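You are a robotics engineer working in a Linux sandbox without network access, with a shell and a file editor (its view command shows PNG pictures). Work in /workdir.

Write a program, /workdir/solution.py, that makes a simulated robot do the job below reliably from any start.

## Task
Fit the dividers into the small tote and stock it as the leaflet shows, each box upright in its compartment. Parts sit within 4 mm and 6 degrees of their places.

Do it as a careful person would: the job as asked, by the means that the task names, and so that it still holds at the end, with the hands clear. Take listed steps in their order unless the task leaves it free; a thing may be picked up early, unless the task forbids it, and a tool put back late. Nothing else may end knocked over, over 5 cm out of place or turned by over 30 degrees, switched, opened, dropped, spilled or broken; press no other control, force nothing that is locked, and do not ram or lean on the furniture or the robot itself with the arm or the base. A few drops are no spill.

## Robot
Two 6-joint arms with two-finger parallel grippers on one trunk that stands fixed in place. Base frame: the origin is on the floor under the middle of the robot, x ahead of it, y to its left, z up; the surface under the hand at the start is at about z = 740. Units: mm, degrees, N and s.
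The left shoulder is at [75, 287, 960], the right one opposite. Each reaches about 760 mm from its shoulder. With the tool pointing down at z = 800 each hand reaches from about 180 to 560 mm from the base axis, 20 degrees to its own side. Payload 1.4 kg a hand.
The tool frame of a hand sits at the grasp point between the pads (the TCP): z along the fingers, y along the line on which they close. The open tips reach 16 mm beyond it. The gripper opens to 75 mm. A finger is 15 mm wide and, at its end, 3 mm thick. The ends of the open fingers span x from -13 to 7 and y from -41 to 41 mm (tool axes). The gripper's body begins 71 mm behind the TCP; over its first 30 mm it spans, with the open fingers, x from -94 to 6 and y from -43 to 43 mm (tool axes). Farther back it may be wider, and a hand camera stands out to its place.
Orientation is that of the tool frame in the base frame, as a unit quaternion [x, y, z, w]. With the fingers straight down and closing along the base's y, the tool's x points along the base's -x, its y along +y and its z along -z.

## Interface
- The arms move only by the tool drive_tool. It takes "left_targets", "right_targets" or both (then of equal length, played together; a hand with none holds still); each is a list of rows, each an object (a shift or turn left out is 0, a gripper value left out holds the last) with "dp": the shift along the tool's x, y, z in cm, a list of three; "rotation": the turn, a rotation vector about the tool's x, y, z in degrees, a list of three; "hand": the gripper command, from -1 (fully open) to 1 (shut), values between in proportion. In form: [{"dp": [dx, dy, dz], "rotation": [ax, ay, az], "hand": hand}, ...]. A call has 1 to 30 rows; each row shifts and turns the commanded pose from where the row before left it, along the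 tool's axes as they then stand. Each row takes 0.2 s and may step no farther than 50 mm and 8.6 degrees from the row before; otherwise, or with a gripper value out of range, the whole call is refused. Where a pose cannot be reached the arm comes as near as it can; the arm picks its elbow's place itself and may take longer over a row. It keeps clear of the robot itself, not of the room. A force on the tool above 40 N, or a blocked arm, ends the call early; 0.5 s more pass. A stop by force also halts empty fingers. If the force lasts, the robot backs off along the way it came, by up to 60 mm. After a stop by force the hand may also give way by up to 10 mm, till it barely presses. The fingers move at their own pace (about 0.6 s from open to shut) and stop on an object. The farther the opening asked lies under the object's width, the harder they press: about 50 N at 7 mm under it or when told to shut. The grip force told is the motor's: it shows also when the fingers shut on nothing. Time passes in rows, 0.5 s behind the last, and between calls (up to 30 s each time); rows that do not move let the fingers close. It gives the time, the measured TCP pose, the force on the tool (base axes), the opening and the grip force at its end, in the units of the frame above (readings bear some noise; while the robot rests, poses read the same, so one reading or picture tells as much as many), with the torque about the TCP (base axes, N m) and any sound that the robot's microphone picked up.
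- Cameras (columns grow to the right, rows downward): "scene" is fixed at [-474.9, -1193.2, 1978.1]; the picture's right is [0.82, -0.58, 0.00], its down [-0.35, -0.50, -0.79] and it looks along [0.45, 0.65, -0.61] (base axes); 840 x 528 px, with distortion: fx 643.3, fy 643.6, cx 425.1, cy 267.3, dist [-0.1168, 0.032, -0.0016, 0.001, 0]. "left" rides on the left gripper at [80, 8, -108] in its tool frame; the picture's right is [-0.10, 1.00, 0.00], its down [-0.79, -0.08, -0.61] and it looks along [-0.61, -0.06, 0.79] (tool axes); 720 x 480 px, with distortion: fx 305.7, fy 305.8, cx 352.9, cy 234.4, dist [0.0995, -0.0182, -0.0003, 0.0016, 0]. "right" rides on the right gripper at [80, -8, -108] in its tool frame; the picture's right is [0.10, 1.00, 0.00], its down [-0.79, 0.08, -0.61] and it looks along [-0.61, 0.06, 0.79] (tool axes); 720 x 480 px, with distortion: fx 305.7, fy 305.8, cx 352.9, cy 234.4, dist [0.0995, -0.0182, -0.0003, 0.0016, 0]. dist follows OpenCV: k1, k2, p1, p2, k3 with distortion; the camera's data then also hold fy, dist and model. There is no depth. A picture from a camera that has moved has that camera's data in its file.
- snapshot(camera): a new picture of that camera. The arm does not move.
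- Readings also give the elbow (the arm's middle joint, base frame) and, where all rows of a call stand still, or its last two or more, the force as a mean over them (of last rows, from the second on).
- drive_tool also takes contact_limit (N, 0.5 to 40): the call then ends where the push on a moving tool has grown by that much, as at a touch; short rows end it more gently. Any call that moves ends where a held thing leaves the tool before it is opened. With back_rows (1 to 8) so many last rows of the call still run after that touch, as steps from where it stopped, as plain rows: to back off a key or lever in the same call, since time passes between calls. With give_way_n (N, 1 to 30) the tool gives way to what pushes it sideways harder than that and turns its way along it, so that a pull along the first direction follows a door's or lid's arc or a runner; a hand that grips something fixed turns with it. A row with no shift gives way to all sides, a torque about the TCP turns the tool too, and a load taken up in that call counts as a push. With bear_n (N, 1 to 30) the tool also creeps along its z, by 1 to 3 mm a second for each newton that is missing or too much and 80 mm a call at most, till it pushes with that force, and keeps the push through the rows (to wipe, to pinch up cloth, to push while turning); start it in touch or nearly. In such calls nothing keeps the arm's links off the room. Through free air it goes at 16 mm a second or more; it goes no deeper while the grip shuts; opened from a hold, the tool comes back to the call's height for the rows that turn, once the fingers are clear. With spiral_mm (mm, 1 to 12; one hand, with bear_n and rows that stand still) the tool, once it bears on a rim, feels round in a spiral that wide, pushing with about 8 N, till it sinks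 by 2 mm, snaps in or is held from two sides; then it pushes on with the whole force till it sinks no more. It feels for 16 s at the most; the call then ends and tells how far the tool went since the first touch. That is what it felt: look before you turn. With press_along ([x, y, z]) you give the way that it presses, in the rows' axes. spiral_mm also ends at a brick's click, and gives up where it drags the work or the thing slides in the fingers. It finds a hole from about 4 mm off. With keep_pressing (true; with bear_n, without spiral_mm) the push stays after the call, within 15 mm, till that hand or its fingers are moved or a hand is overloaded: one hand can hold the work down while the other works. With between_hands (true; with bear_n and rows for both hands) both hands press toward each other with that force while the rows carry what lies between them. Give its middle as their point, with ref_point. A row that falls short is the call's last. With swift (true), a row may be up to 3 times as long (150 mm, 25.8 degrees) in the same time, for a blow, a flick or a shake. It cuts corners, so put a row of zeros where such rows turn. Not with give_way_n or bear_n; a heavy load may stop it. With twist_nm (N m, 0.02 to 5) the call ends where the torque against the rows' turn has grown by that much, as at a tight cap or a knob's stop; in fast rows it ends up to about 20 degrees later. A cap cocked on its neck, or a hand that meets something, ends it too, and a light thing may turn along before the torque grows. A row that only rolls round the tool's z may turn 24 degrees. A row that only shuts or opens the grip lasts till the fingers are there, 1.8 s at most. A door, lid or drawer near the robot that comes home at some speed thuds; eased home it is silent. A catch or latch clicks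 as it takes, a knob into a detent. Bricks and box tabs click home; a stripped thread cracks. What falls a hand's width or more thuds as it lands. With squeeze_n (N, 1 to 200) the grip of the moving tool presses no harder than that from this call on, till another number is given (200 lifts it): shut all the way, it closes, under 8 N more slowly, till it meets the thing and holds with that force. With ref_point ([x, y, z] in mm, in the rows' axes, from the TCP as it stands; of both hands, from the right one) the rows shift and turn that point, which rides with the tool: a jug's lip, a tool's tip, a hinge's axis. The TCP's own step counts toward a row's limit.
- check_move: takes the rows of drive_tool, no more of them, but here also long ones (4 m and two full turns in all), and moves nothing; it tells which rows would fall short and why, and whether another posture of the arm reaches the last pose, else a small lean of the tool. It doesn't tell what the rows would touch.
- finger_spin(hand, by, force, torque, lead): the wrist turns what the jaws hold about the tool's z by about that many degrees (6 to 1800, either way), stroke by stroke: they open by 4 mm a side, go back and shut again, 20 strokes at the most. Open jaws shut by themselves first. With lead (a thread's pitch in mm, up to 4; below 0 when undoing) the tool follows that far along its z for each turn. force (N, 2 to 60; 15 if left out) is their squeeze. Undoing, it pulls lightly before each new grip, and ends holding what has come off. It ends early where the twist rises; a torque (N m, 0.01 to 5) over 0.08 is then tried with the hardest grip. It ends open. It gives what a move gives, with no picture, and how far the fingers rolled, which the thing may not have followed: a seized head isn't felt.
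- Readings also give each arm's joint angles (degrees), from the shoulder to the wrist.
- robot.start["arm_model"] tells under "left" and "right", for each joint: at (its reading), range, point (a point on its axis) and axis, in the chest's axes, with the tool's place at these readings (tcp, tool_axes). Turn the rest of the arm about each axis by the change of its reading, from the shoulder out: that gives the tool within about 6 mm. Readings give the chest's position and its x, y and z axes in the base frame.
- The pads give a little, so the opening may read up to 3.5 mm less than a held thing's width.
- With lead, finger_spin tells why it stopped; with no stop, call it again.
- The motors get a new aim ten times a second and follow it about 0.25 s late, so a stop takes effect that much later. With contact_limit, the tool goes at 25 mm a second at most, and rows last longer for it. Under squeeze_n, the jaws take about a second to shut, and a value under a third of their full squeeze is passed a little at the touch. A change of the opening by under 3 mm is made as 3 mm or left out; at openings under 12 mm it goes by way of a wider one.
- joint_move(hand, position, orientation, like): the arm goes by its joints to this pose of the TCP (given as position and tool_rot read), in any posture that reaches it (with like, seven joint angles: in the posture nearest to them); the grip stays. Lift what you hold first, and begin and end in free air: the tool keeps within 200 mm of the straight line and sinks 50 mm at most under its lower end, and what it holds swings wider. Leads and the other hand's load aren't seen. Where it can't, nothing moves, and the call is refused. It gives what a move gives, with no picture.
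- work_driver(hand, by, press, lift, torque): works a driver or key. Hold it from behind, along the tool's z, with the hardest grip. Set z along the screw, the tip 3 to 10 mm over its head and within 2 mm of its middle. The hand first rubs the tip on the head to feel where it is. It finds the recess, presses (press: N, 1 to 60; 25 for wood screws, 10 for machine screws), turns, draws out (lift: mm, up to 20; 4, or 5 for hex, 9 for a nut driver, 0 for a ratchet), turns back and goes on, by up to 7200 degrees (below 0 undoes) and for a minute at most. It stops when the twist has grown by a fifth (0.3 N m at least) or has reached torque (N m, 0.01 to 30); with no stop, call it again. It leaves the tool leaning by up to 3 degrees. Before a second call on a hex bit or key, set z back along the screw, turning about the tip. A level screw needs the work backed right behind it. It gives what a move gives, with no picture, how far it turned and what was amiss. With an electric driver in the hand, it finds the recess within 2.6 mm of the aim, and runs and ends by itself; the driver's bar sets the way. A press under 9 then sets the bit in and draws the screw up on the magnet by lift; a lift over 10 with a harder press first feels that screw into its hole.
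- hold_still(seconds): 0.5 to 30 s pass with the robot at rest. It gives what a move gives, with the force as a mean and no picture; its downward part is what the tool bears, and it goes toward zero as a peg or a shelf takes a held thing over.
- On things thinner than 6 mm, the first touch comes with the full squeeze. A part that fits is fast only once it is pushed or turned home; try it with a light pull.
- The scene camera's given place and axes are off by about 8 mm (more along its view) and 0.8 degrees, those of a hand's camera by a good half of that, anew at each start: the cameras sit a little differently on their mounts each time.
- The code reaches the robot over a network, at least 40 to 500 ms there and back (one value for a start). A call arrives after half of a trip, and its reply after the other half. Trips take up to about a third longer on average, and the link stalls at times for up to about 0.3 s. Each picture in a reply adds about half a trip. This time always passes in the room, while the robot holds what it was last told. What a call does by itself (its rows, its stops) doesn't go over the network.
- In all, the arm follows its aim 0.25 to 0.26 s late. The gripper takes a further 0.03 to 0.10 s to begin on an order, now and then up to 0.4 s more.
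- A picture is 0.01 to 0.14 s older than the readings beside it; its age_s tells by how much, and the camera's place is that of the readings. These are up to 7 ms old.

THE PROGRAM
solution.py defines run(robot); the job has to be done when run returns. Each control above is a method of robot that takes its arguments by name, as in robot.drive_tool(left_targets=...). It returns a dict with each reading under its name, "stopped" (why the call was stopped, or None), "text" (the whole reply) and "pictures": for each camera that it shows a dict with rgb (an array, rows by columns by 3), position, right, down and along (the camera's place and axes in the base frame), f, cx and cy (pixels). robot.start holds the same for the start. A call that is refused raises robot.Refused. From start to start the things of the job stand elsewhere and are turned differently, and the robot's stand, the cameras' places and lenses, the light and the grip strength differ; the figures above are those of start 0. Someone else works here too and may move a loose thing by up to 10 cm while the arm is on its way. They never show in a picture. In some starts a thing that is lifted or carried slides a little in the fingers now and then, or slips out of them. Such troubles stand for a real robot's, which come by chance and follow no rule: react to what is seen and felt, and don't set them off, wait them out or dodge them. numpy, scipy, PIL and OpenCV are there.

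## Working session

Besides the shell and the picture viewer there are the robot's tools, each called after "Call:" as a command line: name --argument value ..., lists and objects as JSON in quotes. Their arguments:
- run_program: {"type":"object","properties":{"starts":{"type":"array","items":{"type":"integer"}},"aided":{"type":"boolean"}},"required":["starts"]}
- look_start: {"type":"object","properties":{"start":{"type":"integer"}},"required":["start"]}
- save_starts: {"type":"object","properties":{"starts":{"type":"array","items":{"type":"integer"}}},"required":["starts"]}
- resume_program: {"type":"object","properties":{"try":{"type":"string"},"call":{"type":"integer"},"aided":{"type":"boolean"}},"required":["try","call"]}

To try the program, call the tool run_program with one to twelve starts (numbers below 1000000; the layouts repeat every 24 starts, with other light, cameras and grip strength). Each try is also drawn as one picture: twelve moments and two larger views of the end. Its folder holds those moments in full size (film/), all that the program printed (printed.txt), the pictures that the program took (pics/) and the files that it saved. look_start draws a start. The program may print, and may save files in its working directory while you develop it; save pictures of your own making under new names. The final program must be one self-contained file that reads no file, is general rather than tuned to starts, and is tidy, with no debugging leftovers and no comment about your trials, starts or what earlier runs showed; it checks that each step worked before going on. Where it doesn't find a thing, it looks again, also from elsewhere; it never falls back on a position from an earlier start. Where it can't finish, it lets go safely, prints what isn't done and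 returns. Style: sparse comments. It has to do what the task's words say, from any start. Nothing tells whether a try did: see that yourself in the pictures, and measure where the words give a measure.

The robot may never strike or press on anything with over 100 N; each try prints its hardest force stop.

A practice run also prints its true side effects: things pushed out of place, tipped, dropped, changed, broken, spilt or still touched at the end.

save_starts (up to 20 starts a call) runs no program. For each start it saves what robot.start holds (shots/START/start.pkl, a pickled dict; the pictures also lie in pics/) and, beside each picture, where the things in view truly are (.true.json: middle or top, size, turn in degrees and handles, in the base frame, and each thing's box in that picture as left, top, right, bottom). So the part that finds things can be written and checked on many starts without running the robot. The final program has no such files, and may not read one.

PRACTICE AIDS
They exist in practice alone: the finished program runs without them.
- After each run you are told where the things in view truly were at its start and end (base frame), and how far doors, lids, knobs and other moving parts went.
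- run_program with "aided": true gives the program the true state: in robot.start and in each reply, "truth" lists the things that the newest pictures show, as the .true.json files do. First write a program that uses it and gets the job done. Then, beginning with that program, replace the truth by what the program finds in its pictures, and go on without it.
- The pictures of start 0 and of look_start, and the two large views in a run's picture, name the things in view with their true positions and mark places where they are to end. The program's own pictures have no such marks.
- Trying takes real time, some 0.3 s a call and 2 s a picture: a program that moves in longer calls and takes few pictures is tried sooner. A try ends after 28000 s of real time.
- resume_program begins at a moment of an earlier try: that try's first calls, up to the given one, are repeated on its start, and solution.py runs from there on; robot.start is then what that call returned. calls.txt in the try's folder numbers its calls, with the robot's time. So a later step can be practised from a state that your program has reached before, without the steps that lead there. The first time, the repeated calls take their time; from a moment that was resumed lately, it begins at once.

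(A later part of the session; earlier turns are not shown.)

```bash
cd /workdir && ls && wc -l mod/*.py && cat build.sh && cat mod/a_geom.py mod/b_kin.py
```

```text
build.sh
mod
pics
runs
shots
solution.py
src
start0
tmp
    90 mod/a_geom.py
    79 mod/b_kin.py
   140 mod/c_shapes.py
   131 mod/d_view.py
   206 mod/e_model.py
   531 mod/f_world.py
   169 mod/g_arm.py
   110 mod/h_job.py
   243 mod/i_plan.py
   446 mod/j_do.py
    94 mod/z_debug.py
  2239 total
#!/bin/bash
cd /workdir; cat mod/[a-y]_*.py $1 mod/z_debug.py > solution.py; python -c "import ast;ast.parse(open('solution.py').read())"; wc -l solution.py
"""Fits the dividers into the small tote and stocks it as the leaflet shows.

Units are mm and degrees. Poses are 4x4 matrices; a twist is (shift, rotation vector).
One Kalman filter holds the errors of both arms and the poses of all things; each
picture of a hand camera corrects it by fitting the things' edges.
"""
import collections
import contextlib
import copy
import itertools

import cv2
import numpy as np
from scipy.spatial.transform import Rotation

RNG = np.random.default_rng(0)
X, Y, Z = np.eye(3)


# ---------------------------------------------------------------- geometry

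def norm(v):
    return np.linalg.norm(v, axis=-1)


def unit(v):
    return v / (norm(v)[..., None] + 1e-12)


def skew(v):
    return np.cross(np.eye(3), np.asarray(v, float)[..., None, :])


def pose(position=(0, 0, 0), rotation=np.eye(3)):
    T = np.zeros(np.broadcast_shapes(np.shape(position)[:-1], np.shape(rotation)[:-2]) + (4, 4))
    T[..., :3, :3], T[..., :3, 3], T[..., 3, 3] = rotation, position, 1
    return T


def shift(x=0, y=0, z=0):
    return pose(np.stack(np.broadcast_arrays(x, y, z), -1))


def turn(axis, angle):
    a, K = np.radians(angle)[..., None, None], skew(axis)
    return pose(rotation=np.eye(3) + np.sin(a) * K + (1 - np.cos(a)) * K @ K)


def from_twist(v):
    v = np.asarray(v, float)
    return pose(v[..., :3], Rotation.from_rotvec(v[..., 3:], degrees=True).as_matrix())


def to_twist(T):
    return np.concatenate([T[..., :3, 3], Rotation.from_matrix(T[..., :3, :3]).as_rotvec(degrees=True)], -1)


def inverse(T):
    R = np.swapaxes(T[..., :3, :3], -1, -2)
    return pose(-(R @ T[..., :3, 3:])[..., 0], R)


def apply(T, points):
    return points @ np.swapaxes(T[..., :3, :3], -1, -2) + T[..., None, :3, 3]


def adjoint(T):
    R = T[:3, :3]
    return np.block([[R, np.radians(skew(T[:3, 3]) @ R)], [np.zeros((3, 3)), R]])


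def heading(T):
    return np.degrees(np.arctan2(T[..., 1, 0], T[..., 0, 0]))


def wrap(angle, period):
    return (angle + period / 2) % period - period / 2


def grid(*axes):
    return np.array(list(itertools.product(*axes)), float)


def spread(a, b, step):
    """Points along the line from a to b, clear of its ends."""
    a, b = np.asarray(a, float), np.asarray(b, float)
    n = max(1, round(norm(b - a) / step))
    return a + (np.arange(n)[:, None] + 0.5) / n * (b - a)


# ---------------------------------------------------------------- the arms' build

LOW = np.array([-148, -88, 22, -88, 2, -118.0])
HIGH = np.array([173, 118, 175, 88, 178, 118.0])
TCP = shift(44, 0, 166.3)
FRICTION = np.array([0.27, 0.85, 0.62, 0.5, 0.38, 0.35])
AXES = np.array([Z, Y, Y, Y, X, Z])
MASSES = [(1.3, (0, 0, 132)), (1.0, (-30, 0, 122)), (0.45, (0, 0, 37)), (0.35, (0, 0, 0)), (0.7, (8, 0, 70))]


def joint_axes(sign):
    return AXES * np.array([sign, 1, 1, 1, sign, sign])[:, None]


def link_frames(sign, q):
    """The frames behind each joint; sign is 1 for the right arm and -1 for the left."""
    steps = [(60, -300 * sign, 960), (20, 0, 0), (0, 0, 264), (-60, 0, 245), (0, 0, 74), (0, 0, 0)]
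    q = q - np.array([0, 0, 0, 0, 90, 0])
    T, frames = np.eye(4), []
    for j, axis in enumerate(joint_axes(sign)):
        T = T @ pose(steps[j]) @ turn(axis, q[..., j])
        frames.append(T)
    return np.stack(frames, -3)


def with_tool(frames):
    return np.concatenate([frames, frames[..., 5:, :, :] @ TCP], -3)


def forward(sign, q):
    return link_frames(sign, q)[..., 5, :, :] @ TCP


def solve_joints(sign, T):
    """Joint angles for a tool pose, elbow up; NaN out of reach."""
    wrist = (T @ inverse(TCP))[..., :3, 3] - [60, -300 * sign, 960]
    swing = np.degrees(np.arctan2(wrist[..., 1], wrist[..., 0]))
    M = turn(Z, -swing) @ T
    lean = np.arctan2(M[..., 0, 2], M[..., 2, 2]) % (2 * np.pi)
    out = norm(wrist[..., :2]) - 20 - 74 * np.sin(lean)
    up = wrist[..., 2] - 74 * np.cos(lean)
    upper, fore = 264, np.hypot(60, 245)
    cos = (out ** 2 + up ** 2 - upper ** 2 - fore ** 2) / (2 * upper * fore)
    bend = np.arccos(np.where(abs(cos) < 1, cos, np.nan))
    shoulder = np.arctan2(out, up) - np.arctan2(fore * np.sin(bend), upper + fore * np.cos(bend))
    elbow = bend + np.arctan2(60, 245)
    return np.degrees(np.stack([
        sign * np.radians(swing), shoulder, elbow, lean - shoulder - elbow,
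        np.pi / 2 - sign * np.arcsin(np.clip(M[..., 1, 2], -1, 1)),
        sign * np.arctan2(M[..., 1, 0], M[..., 1, 1])], -1))


def joint_margin(q):
    """Degrees to the nearest joint limit, or half the mm of reach that are left."""
    slack = 516 * (1 - np.cos(np.radians(q[..., 2] - 13.8) / 2)) - 1.3
    return np.nan_to_num(np.minimum(np.minimum(q - LOW, HIGH - q).min(-1), slack / 2), nan=-99)


def joint_twists(sign, frames):
    """The twist of the tool for one degree of each joint, as columns."""
    axes = (frames[:, :3, :3] @ joint_axes(sign)[..., None])[..., 0]
    return np.hstack([np.radians(np.cross(frames[:, :3, 3], axes)), axes]).T


def gravity_torques(sign, q):
    frames = link_frames(sign, q)
    axes = (frames[..., :3, :3] @ joint_axes(sign)[..., None])[..., 0]
    torques = np.zeros(np.shape(q))
    for link, (mass, middle) in enumerate(MASSES, 1):
        levers = apply(frames[..., link, :, :], np.array([middle])) - frames[..., :link + 1, :3, 3]
        torques[..., :link + 1] += (np.cross(levers, -9.81e-3 * mass * Z) * axes[..., :link + 1, :]).sum(-1)
    return torques


def pointing(yaw, pitch):
    """Tool orientation: straight down, then tipped by pitch toward yaw."""
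    return turn(Z, yaw) @ turn(Y, 180 - np.asarray(pitch, float))
```

```bash
cd /workdir && cat mod/c_shapes.py mod/d_view.py mod/e_model.py
```

```text
# ---------------------------------------------------------------- shapes

TABLE = 740
WORK_AREA = np.array([[110, -780], [920, 700]])


class Shape:
    """Solids that block and hide, edge points to fit, skin points whose tint tells the kind,
    and marks without that tint, which tell top from bottom."""

    def __init__(self, size, tint, edges, skin, solids=None, marks=(), step=5):
        self.half = np.array(size, float) / 2
        self.tint = tint
        self.solids = solids or [(np.eye(4), self.half)]
        rows = [(p, unit(b - a), n, m) for a, b, n, m in edges for p in spread(a, b, step)]
        self.edges = np.array(rows)  # point, direction and the normals of the two faces
        self.ranges = np.tile([0, 800], (len(rows), 1))  # from how far each shows clearly
        self.skin, self.marks = (np.array(points, float).reshape(-1, 2, 3) for points in (skin, marks))  # with normals
        self.top = self.skin[self.skin[:, 1, 2] > 0.1, 0]

    def squeezed(self, opening):
        shape = copy.deepcopy(self)
        shape.edges[:, 0, 1] *= max(opening + 0.3, 50.3) / (2 * self.half[1])
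        return shape


CORNERS = grid((-1, 1), (-1, 1), (-1, 1))


def block_edges(size):
    half = np.array(size) / 2
    return [((s * u + t * v - w) * half, (s * u + t * v + w) * half, s * u, t * v)
            for u, v, w in ((X, Y, Z), (Y, Z, X), (Z, X, Y)) for s in (-1, 1) for t in (-1, 1)]


def outline(T, width, depth):
    ring = apply(T, np.array([[-1, -1, 0], [1, -1, 0], [1, 1, 0], [-1, 1, 0]]) * [width / 2, depth / 2, 0])
    return [(ring[k - 1], ring[k], T[:3, 2], T[:3, 2]) for k in range(4)]


def box_shape(colour, standing):
    """A standing box goes without its bottom edges, which the stripe printed above them mimics."""
    height = BOXES[colour]
    size = np.array([52, 52, height])
    skin = [((s * w + a * u + b * v) * size / 2, s * w)
            for u, v, w in ((X, Y, Z), (Y, Z, X), (Z, X, Y)) for s in (-1, 1)
            for a, b in grid(*[np.linspace(-0.8, 0.8, 4)] * 2)]
    stripe = [(26 * n + a * np.cross(n, Z) + (8 - height / 2) * Z, n) for n in (X, Y, -X, -Y) for a in range(-20, 21, 10)]
    edges = [edge for edge in block_edges(size) if edge[1][2] > 0 or not standing]
    return Shape(size, "rose" if colour in ("pink", "red") else colour, edges, skin, marks=stripe)


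def divider_shape(tint, length):
    size = (length, 3, 60)
    return Shape(size, tint, block_edges(size),
                 [(p, Z) for p in spread((-length / 2, 0, 30), (length / 2, 0, 30), 7)])


def lying_shape(tint, length, slots, slot_side):
    """A divider that shows a face."""
    def on_faces(xs, zs):
        return [((x, 1.5 * side, z), side * Y) for x, z, side in grid(xs, zs, (-1, 1))]

    size = (length, 3, 60)
    return Shape(size, tint, block_edges(size), on_faces(np.linspace(-0.46, 0.46, 12) * length, (-24, -8, 8, 24)),
                 marks=on_faces(slots, slot_side * np.arange(6, 27, 4)))


def tote_shape():
    walls = [(shift(x=s * 101), np.array([4, 155, 35])) for s in (-1, 1)]
    walls += [(shift(y=s * 151), np.array([105, 4, 35])) for s in (-1, 1)]
    walls += [(shift(x, y, -3), np.array([7, 4, 32])) for x, y in grid((-32.8, 32.8), (-143, 143))]
    rim = [edge for inset in (0, 8.5, 15.5) for edge in outline(shift(z=34.4), 210 - inset, 310 - inset)]
    skin = [((x, y, 35), Z) for x, y in grid(np.linspace(-85, 85, 5), np.linspace(-135, 135, 7))]
    shape = Shape((210, 310, 70), "grey", rim, skin, walls)
    # From near, the groove in the rim is sharp and the rounded inner edge is not.
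    inset = (shape.half - abs(shape.edges[:, 0]))[:, :2].min(1)
    shape.ranges[(inset > 2) & (inset < 6), 1] = shape.ranges[inset > 6, 0] = 210
    return shape


def leaflet_shape():
    face = shift(z=-128) @ turn(Y, -60) @ shift(x=154.5)
    prop = shift(x=190, z=-128) @ turn(Y, -120) @ shift(x=95)
    skin = [(p, face[:3, 2]) for p in apply(face, grid(np.linspace(-140, 140, 7), np.linspace(-200, 200, 9), [0]))]
    solids = [(face @ shift(z=-2), np.array([150.5, 211, 2])), (prop, np.array([95, 211, 2]))]
    return Shape((300, 422, 256), "white", outline(face, 301, 422), skin, solids)


def fingers_shape():
    """The outline of the open fingers as the hand's camera sees it."""
    line = np.array([(-31.3, 37.5, -19), (-18.9, 37.5, 0), (-6.1, 37.5, 14.8), (5.25, 37.5, 14.8),
                     (5.25, 40.2, 14.8), (6.65, 44.2, -13.9), (7.7, 56.2, -45)])
    edges = [(a * mirror, b * mirror, X, X) for mirror in ((1, 1, 1), (1, -1, 1)) for a, b in zip(line, line[1:])]
    return Shape((1, 1, 1), None, edges, [], step=2)


DIVIDERS = ("long", "short")
BOXES = {"blue": 96, "pink": 94, "red": 92, "orange": 88, "purple": 86, "green": 84}
SHAPES = {colour: box_shape(colour, True) for colour in BOXES}
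SHAPES.update({"tote": tote_shape(), "leaflet": leaflet_shape(), "fingers": fingers_shape(),
               "long": divider_shape("yellow", 292), "short": divider_shape("streak", 192)})
FALLEN = {**SHAPES, **{colour: box_shape(colour, False) for colour in BOXES},
          "long": lying_shape("yellow", 292, (-74.25, 0, 74.25), 1), "short": lying_shape("white", 192, (-32.8, 32.8), -1)}

# The leaflet's plan in the tote's frame (x away from the robot, y to its left), in its order of steps.
FLOOR = -31
ROWS = [(65.7, ("blue", "blue", "pink", "red")),
        (0, ("orange", "purple", None, "red")),
        (-65.7, ("orange", "purple", "green", "green"))]
STEPS = [[("long", shift(x, 0, FLOOR + 30) @ turn(Z, 90)) for x in (32.8, -32.8)],
         [("short", shift(0, y, FLOOR + 30)) for y in (-74.25, 0, 74.25)]]
STEPS += [[(colour, shift(x, y, FLOOR + BOXES[colour] / 2))
           for colour, y in zip(colours, (111.4, 37.1, -37.1, -111.4)) if colour] for x, colours in ROWS]
SLOTS = [slot for step in STEPS for slot in step]


def turns_of(kind):
    return turn(Z, np.arange(0, 360, 90 if kind in BOXES else 180))


def nearest_turn(kind, T, goal):
    """The one among the like turns of a goal that lies nearest to T."""
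    goals = goal @ turns_of(kind)
    return goals[np.argmax(np.trace(inverse(goals) @ T, 0, 1, 2))]


def misfit(kind, T, goal):
    return to_twist(inverse(goal) @ nearest_turn(kind, goal, T))


def finger_points(opening, side):
    """Points on the skin of one finger, in the tool frame."""
    levels = [(15, -7, 3), (8, -13, 4), (0, -19, 5), (-7, -24, 6), (-14, -29, 7), (-26, -40, 12),
              (-38, -58, 17), (-52, -94, 24), (-64, -94, 26)]
    shut = np.array([(x, side * y, z) for z, far, thick in levels
                     for x in np.linspace(7, far, 2 + (7 - far) // 14) for y in (0, thick)])
    return shut + side * np.asarray(opening)[..., None, None] / 2 * Y


# ---------------------------------------------------------------- pictures

TABLE_TINT = np.array([128, 108, 90], np.float32)
TINTS = {"blue": (130, 155, 0.15), "purple": (50, 95, 0.13), "rose": (-14, 22, 0.2), "orange": (-66, -40, 0.42),
         "yellow": (-102, -68, 0.16), "green": (-152, -108, 0.15)}


class Lens:
    def __init__(self, picture):
        self.focal = np.array([picture["f"], picture.get("fy", picture["f"])])
        self.centre = np.array([picture["cx"] - 0.25, picture["cy"] - 0.4])
        self.dist = np.array(picture.get("dist", np.zeros(5)), float)
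        self.size = np.array(picture["rgb"].shape[1::-1])

    def pixels(self, points):
        z = np.maximum(points[..., 2], 1.0)
        x, y = points[..., 0] / z, points[..., 1] / z
        r = np.minimum(x * x + y * y, 2.4)
        k1, k2, p1, p2 = self.dist[:4]
        gain = 1 + k1 * r + k2 * r * r + 2 * p1 * y + 2 * p2 * x
        return np.stack([x * gain + p2 * r, y * gain + p1 * r], -1) * self.focal + self.centre

    def rays(self, pixels):
        K = np.array([[self.focal[0], 0, self.centre[0]], [0, self.focal[1], self.centre[1]], [0, 0, 1]])
        flat = cv2.undistortPoints(pixels.astype(float)[:, None], K, self.dist)[:, 0]
        return np.column_stack([flat, np.ones(len(flat))])

    def cover(self, parts, grow, rim=0):
        """The part of the picture that these convex point sets take up, and a rim around the picture."""
        mask = np.zeros(self.size[::-1], np.uint8)
        mask[[0, -1]] = mask[:, [0, -1]] = rim > 0
        for part in parts:
            part = part[part[:, 2] > 0.2 * norm(part)]
            if len(part) > 2:
                cv2.fillConvexPoly(mask, cv2.convexHull(self.pixels(part).round().astype(np.int32)), 1)
        return cv2.dilate(mask, np.ones((2 * grow + 1,) * 2, np.uint8)) > 0

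    def locate(self, points, covered, uv=None):
        """Whole pixels (rows, columns) of points in the camera's frame, and which of them are in clear view."""
        uv = self.pixels(points) if uv is None else uv
        inside = (points[..., 2] > 20) & ((uv > 3) & (uv < self.size - 4)).all(-1)
        u, v = np.moveaxis(np.where(inside[..., None], uv + 0.5, 0).astype(int), -1, 0)
        return (v, u), inside & ~covered[v, u]


def hidden(eye, points, solids):
    """Which points lie behind one of the solids."""
    behind = np.zeros(np.broadcast_shapes(np.shape(eye)[:-1] + (1,), points.shape[:-1]), bool)
    for T, half in solids:
        back = inverse(T)
        start = apply(back, eye[..., None, :])
        way = apply(back, points) - start + 1e-9
        a, b = (0.4 - half - start) / way, (half - 0.4 - start) / way
        enter, leave = np.minimum(a, b).max(-1), np.maximum(a, b).min(-1)
        behind |= (enter < leave) & (enter < 1) & (leave > 0)
    return behind


class View:
    """One picture, white-balanced on the table top, with its edges and tints."""

    def __init__(self, rgb, lens, covered, table_tint):
        self.lens, self.covered = lens, covered
        self.rgb = (rgb + 1.0).astype(np.float32) * (TABLE_TINT / table_tint).astype(np.float32)
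        soft = cv2.GaussianBlur(self.rgb, (0, 0), 1.0)
        self.redness, blueness = np.log(soft[..., 0] / soft[..., 1]), np.log(soft[..., 2] / soft[..., 1])
        hue, chroma = np.degrees(np.arctan2(blueness, self.redness)), np.hypot(self.redness, blueness)
        self.tints = {name: (hue > a) & (hue < b) & (chroma > least) for name, (a, b, least) in TINTS.items()}
        light = self.rgb.min(2)
        ridge = cv2.morphologyEx(light, cv2.MORPH_TOPHAT, np.ones((13, 13), np.uint8))
        streak = (ridge > 22) & (light > 125) & (chroma < 0.13)
        self.tints.update(grey=(chroma < 0.11) & (light > 55), white=(chroma < 0.16) & (light > 105),
                          streak=cv2.dilate(streak.astype(np.uint8), np.ones((3, 3), np.uint8)) > 0)
        dx, dy = (cv2.Sobel(soft, -1, *order) for order in ((1, 0), (0, 1)))
        edges = cv2.Canny(dx.astype(np.int16), dy.astype(np.int16), 20, 40, L2gradient=True) > 0
        across = np.degrees(np.arctan2(2 * (dx * dy).sum(2), (dx * dx - dy * dy).sum(2))) / 2
        self.distance = np.array([
            cv2.distanceTransform((~edges | (abs(wrap(across - k * 22.5, 180)) > 18)).astype(np.uint8), cv2.DIST_L2, 3)
            for k in range(8)])

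    def edge_score(self, poses, edges, tolerance):
        """How well the edge points lie on like edges of the picture, for each pose in the camera's frame."""
        points, eye = edges[:, 0], inverse(poses)[:, :3, 3]
        facing = np.any([eye @ n.T > (points * n).sum(1) for n in (edges[:, 2], edges[:, 3])], 0)
        seen = apply(poses, points)
        uv = self.lens.pixels(seen)
        (v, u), clear = self.lens.locate(seen, self.covered, uv)
        along = self.lens.pixels(apply(poses, points + edges[:, 1])) - uv
        sector = np.round(np.arctan2(along[..., 0], -along[..., 1]) * 8 / np.pi).astype(int) % 8
        return ((0.6 - np.minimum(self.distance[sector, v, u] / tolerance, 1)) * (clear & facing)).sum(-1)

    def sample(self, poses, skin):
        """For each pose: the pixels of the skin points, and how large they loom (0 out of sight)."""
        sight = inverse(poses)[..., None, :3, 3] - skin[:, 0]
        depth = (sight * skin[:, 1]).sum(-1)
        at, clear = self.lens.locate(apply(poses, skin[:, 0]), self.covered)
        return at, (clear & (depth > 10)) * depth / norm(sight) ** 3

    def edge_offsets(self, T, edges, reach):
        """Pixels from each edge point to the picture's edge beside it, and their rates by the twist of T."""
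        points, directions = edges[:, 0], edges[:, 1]
        seen = apply(T, points)
        uv = self.lens.pixels(seen)
        rates = np.stack([self.lens.pixels(seen + 0.01 * axis) - uv for axis in T[:3, :3].T], -1) / 0.01
        along = (rates @ directions[..., None])[..., 0]
        along /= norm(along)[:, None] + 1e-9
        across = along[:, ::-1] * [1, -1]
        steps = np.arange(-reach - 1, reach + 1.01, 0.5)
        profile = 0
        for k in (-1.5, 0, 1.5):
            xy = (uv[:, None] + steps[:, None] * across[:, None] + k * along[:, None]).astype(np.float32)
            profile += cv2.remap(self.rgb, xy, None, cv2.INTER_CUBIC, borderMode=cv2.BORDER_REPLICATE) / 3
        slope = norm(profile[:, 2:] - profile[:, :-2])
        before, here, after = slope[:, :-2], slope[:, 1:-1], slope[:, 2:]
        peak = (here > before) & (here >= after) & (here > 7)
        offsets = np.where(peak, steps[2:-2] + 0.25 * (before - after) / np.minimum(before - 2 * here + after, -1e-6), 99)
        best = np.argmax(peak * np.sqrt(here) / (1 + (3 * offsets / reach) ** 2), 1)
        rates = (across[:, None] @ rates)[:, 0]
        return offsets[np.arange(len(best)), best], np.hstack([rates, np.radians(np.cross(points, rates))])


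def climb(score, guesses, sigma, tolerance, count, rounds=5):
    """Narrows a crowd of guesses down to the best, with an ever tighter tolerance in pixels."""
    for _ in range(rounds):
        best = guesses[np.argsort(-score(guesses, max(tolerance, 3)))[:count // 25]]
        guesses = best[RNG.integers(len(best), size=count)] + RNG.normal(size=(count, len(sigma))) * sigma
        guesses[:len(best)] = best
        sigma, tolerance = sigma * 0.05 ** (1 / rounds), tolerance * 0.17 ** (1 / rounds)
    return guesses[np.argmax(score(guesses, 3))]


# ---------------------------------------------------------------- what is known of the arms and the things

ON_TABLE = np.array([1, 1, 0, 0, 0, 1])
DRIFT = 0.15
PLAY = np.array([0.12, 0.04, 0.04, 0.05, 0.05, 0.05])


class Filter:
    """A Kalman filter over slots of six numbers each."""

    def __init__(self, slots):
        self.x, self.P = np.zeros(6 * slots), np.zeros((6 * slots, 6 * slots))
        self.unused = [slice(6 * k, 6 * k + 6) for k in range(slots)]

    def take(self, sigma):
        slot = self.unused.pop()
        self.reset(slot, sigma)
        return slot

    def copy(self):
        return self.x.copy(), self.P.copy()

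    def restore(self, copy):
        self.x[:], self.P[:] = copy

    def scale(self, slot, factor):
        self.x[slot] *= factor
        self.P[slot] *= factor
        self.P[:, slot] *= factor

    def loosen(self, slot, sigma):
        self.P[slot, slot] += np.diag(np.ones(6) * np.square(sigma))

    def reset(self, slot, sigma):
        self.scale(slot, 0)
        self.loosen(slot, sigma)


class Body:
    """A frame of uncertain pose, on the table or riding on a parent."""

    def __init__(self, state, parent, anchor, sigma):
        self.state, self.parent, self.anchor, self.slot = state, parent, anchor, state.take(sigma)

    def local(self):
        return self.anchor @ from_twist(self.state.x[self.slot])

    def pose(self):
        return self.parent.pose() @ self.local() if self.parent else self.local()

    def jacobian(self):
        J = self.parent.jacobian() if self.parent else np.zeros((6, len(self.state.x)))
        J[:, self.slot] += adjoint(self.pose())
        return J

    def attach(self, parent, anchor, sigma):
        self.parent, self.anchor = parent, anchor
        self.state.reset(self.slot, sigma)

    def loosen(self, sigma):
        self.state.loosen(self.slot, sigma)


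class Thing(Body):
    IN_SLOTS = (0.7, 0.5, 1.5, 0.6, 0.4, 0.15)

    def __init__(self, state, kind, parent, anchor, sigma, fallen=False):
        super().__init__(state, parent, anchor, sigma)
        self.kind, self.name = kind, kind + (" box" if kind in BOXES else " divider")
        self.fallen, self.shape = fallen, (FALLEN if fallen else SHAPES)[kind]
        self.misses, self.top_proof = 0, np.inf

    @property
    def held(self):
        return isinstance(self.parent, Limb)

    @property
    def rides(self):
        return isinstance(self.parent, Thing)

    @property
    def seated(self):
        return self.kind in DIVIDERS and self.rides

    def leeway(self, slide, spin, other=0.0):
        """Sigmas for sliding and spinning on the pads or the table, and for all other ways."""
        across = np.arange(3) == (np.argmax(abs(self.anchor[1, :3])) if self.held else 2)
        free = np.concatenate([~across, across]) | (self.fallen and not self.held)
        return np.where(free, np.repeat([slide, spin], 3), other)

    def freedom(self):
        """How far it may have shifted unseen, the likeliest case first."""
        if self.held:
            return [self.leeway(4, 5, 0.3), self.leeway(10, 20, 1)]
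        if self.seated:
            return [self.IN_SLOTS]
        if self.kind == "tote":
            return [self.leeway(5, 3), self.leeway(45, 10)]
        if self.kind in DIVIDERS and not self.fallen:
            return [(20, 5, 0, 0, 0, 4), self.leeway(13, 8)]
        return [self.leeway(5, 4), self.leeway(13, 8)][:1 if self.parent else 2]

    def corners(self):
        return apply(self.pose(), self.shape.half * CORNERS)

    def solids(self, T=None):
        T = self.pose() if T is None else T
        return [(T @ local, half) for local, half in self.shape.solids]


def ball_row(link, a, b, radius):
    count = 1 + int(np.ceil(norm(np.subtract(b, a)) / radius))
    return [(link, *p, radius) for p in np.linspace(a, b, count)]


class Limb:
    """An arm's true pose as a function of its joint readings, and its camera."""

    def __init__(self, state, side, start):
        self.state, self.side, self.sign = state, side, 1 if side == "right" else -1
        self.offsets, self.drift, self.flex = (state.take(s) for s in ((1.5, 2, 2, 3, 3, 3), DRIFT, 0.3))
        self.stand = Body(state, None, shift(60, -300 * self.sign, 960), (6, 6, 5, 0.8, 1.2, 1.2))
        self.q = self.joints_read(start)
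        self.opening = start[side + "_opening"]
        picture = start["pictures"][side]
        self.lens = Lens(picture)
        self.camera = Body(state, self, inverse(forward(self.sign, self.q)) @ self.camera_read(picture),
                           (6, 6, 8, 0.7, 0.7, 0.7))
        self.fingers, self.finger_fits = Thing(state, "fingers", self, np.eye(4), (0.4, 0.3, 0.4, 0.2, 0.2, 0.2)), 0
        self.table_tints = []
        self.held = None
        lens_y = -8 * self.sign
        rows = ball_row(1, (0, 0, 0), (0, 0, 264), 48) + ball_row(2, (-30, 0, 30), (-60, 0, 245), 44)
        rows += ball_row(3, (0, 0, 20), (0, 0, 74), 36) + ball_row(3, (-70, 0, 74), (0, 0, 74), 36)
        rows += ball_row(6, (-44, 0, -160), (-44, 0, -100), 32)
        for x in (-80, -55, -30, -6):
            rows += ball_row(6, (x, -34, -79), (x, 34, -79), 17)
        rows += ball_row(6, (0, lens_y, -122), (66, lens_y, -122), 8) + [(6, 88, lens_y, -121, 21)]
        self.links, self.balls = np.array(rows)[:, 0].astype(int), np.array(rows)[:, 1:]

    def joints_read(self, reply):
        """The joint readings, refined by the finer reading of the tool's pose."""
        q = np.delete(reply[self.side + "_joint angles"], 2)
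        tool = pose(reply[self.side + "_position"], Rotation.from_quat(reply[self.side + "_tool_rot"]).as_matrix())
        T = forward(self.sign, q)
        J = adjoint(inverse(T)) @ joint_twists(self.sign, link_frames(self.sign, q))
        weights = np.repeat([0.1, 0.06], 3) ** -2.0
        return q + np.linalg.solve(J.T * weights @ J + np.eye(6) / 0.05 ** 2,
                                   J.T * weights @ to_twist(inverse(T) @ tool))

    @staticmethod
    def camera_read(picture):
        axes = np.column_stack([picture["right"], picture["down"], picture["along"]])
        return pose(picture["position"], Rotation.from_matrix(axes).as_matrix())

    def moved_to(self, q):
        change = abs(q - self.q)
        kept = np.exp(-norm(change) / 40)
        self.state.scale(self.drift, kept)
        self.state.loosen(self.drift, np.hypot(DRIFT * np.sqrt(1 - kept ** 2), PLAY * np.minimum(change / 0.3, 1)))
        self.q = q

    def doubt(self, degrees):
        self.state.loosen(self.drift, degrees)
        self.state.loosen(self.offsets, degrees / 2)

    def errors(self, q):
        x = self.state.x
        return x[self.offsets] + x[self.drift] + x[self.flex] * gravity_torques(self.sign, q)

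    def footing(self):
        return self.stand.pose() @ inverse(self.stand.anchor)

    def frames(self, q):
        """The true frames of the links and, last, of the tool."""
        return with_tool(self.footing() @ link_frames(self.sign, q + self.errors(q)))

    def pose(self, q=None):
        return self.frames(self.q if q is None else q)[..., 6, :, :]

    def jacobian(self):
        J = self.stand.jacobian()
        J[:, self.offsets] = J[:, self.drift] = joint_twists(self.sign, self.frames(self.q)[:6])
        J[:, self.flex] = J[:, self.offsets] * gravity_torques(self.sign, self.q)
        return J

    def joints_for(self, T):
        """The readings at which the tool truly has this pose; NaN out of reach."""
        true = solve_joints(self.sign, inverse(self.footing()) @ T)
        return true - self.errors(true - self.state.x[self.offsets])

    def ball_centres(self, frames):
        return apply(frames[..., self.links, :, :], self.balls[:, None, :3])[..., 0, :]

    def outline(self, camera):
        """Convex point sets that make up the arm, for masking it in a picture of that camera."""
        frames = inverse(camera.pose()) @ self.frames(self.q)
        parts = [apply(frames[6], finger_points(self.opening, side)) for side in (-1, 1)]
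        parts.append(apply(frames[6], grid(np.linspace(-94, 10, 4), np.linspace(-48, 48, 5), (-64, -90))))
        shell = grid(*[(-1, 0, 1)] * 3)
        shell /= np.maximum(norm(shell), 1)[:, None]
        return parts + [centre + radius * shell
                        for link, centre, radius in zip(self.links, self.ball_centres(frames), self.balls[:, 3])
                        if camera is not self.camera or link < 3]
```

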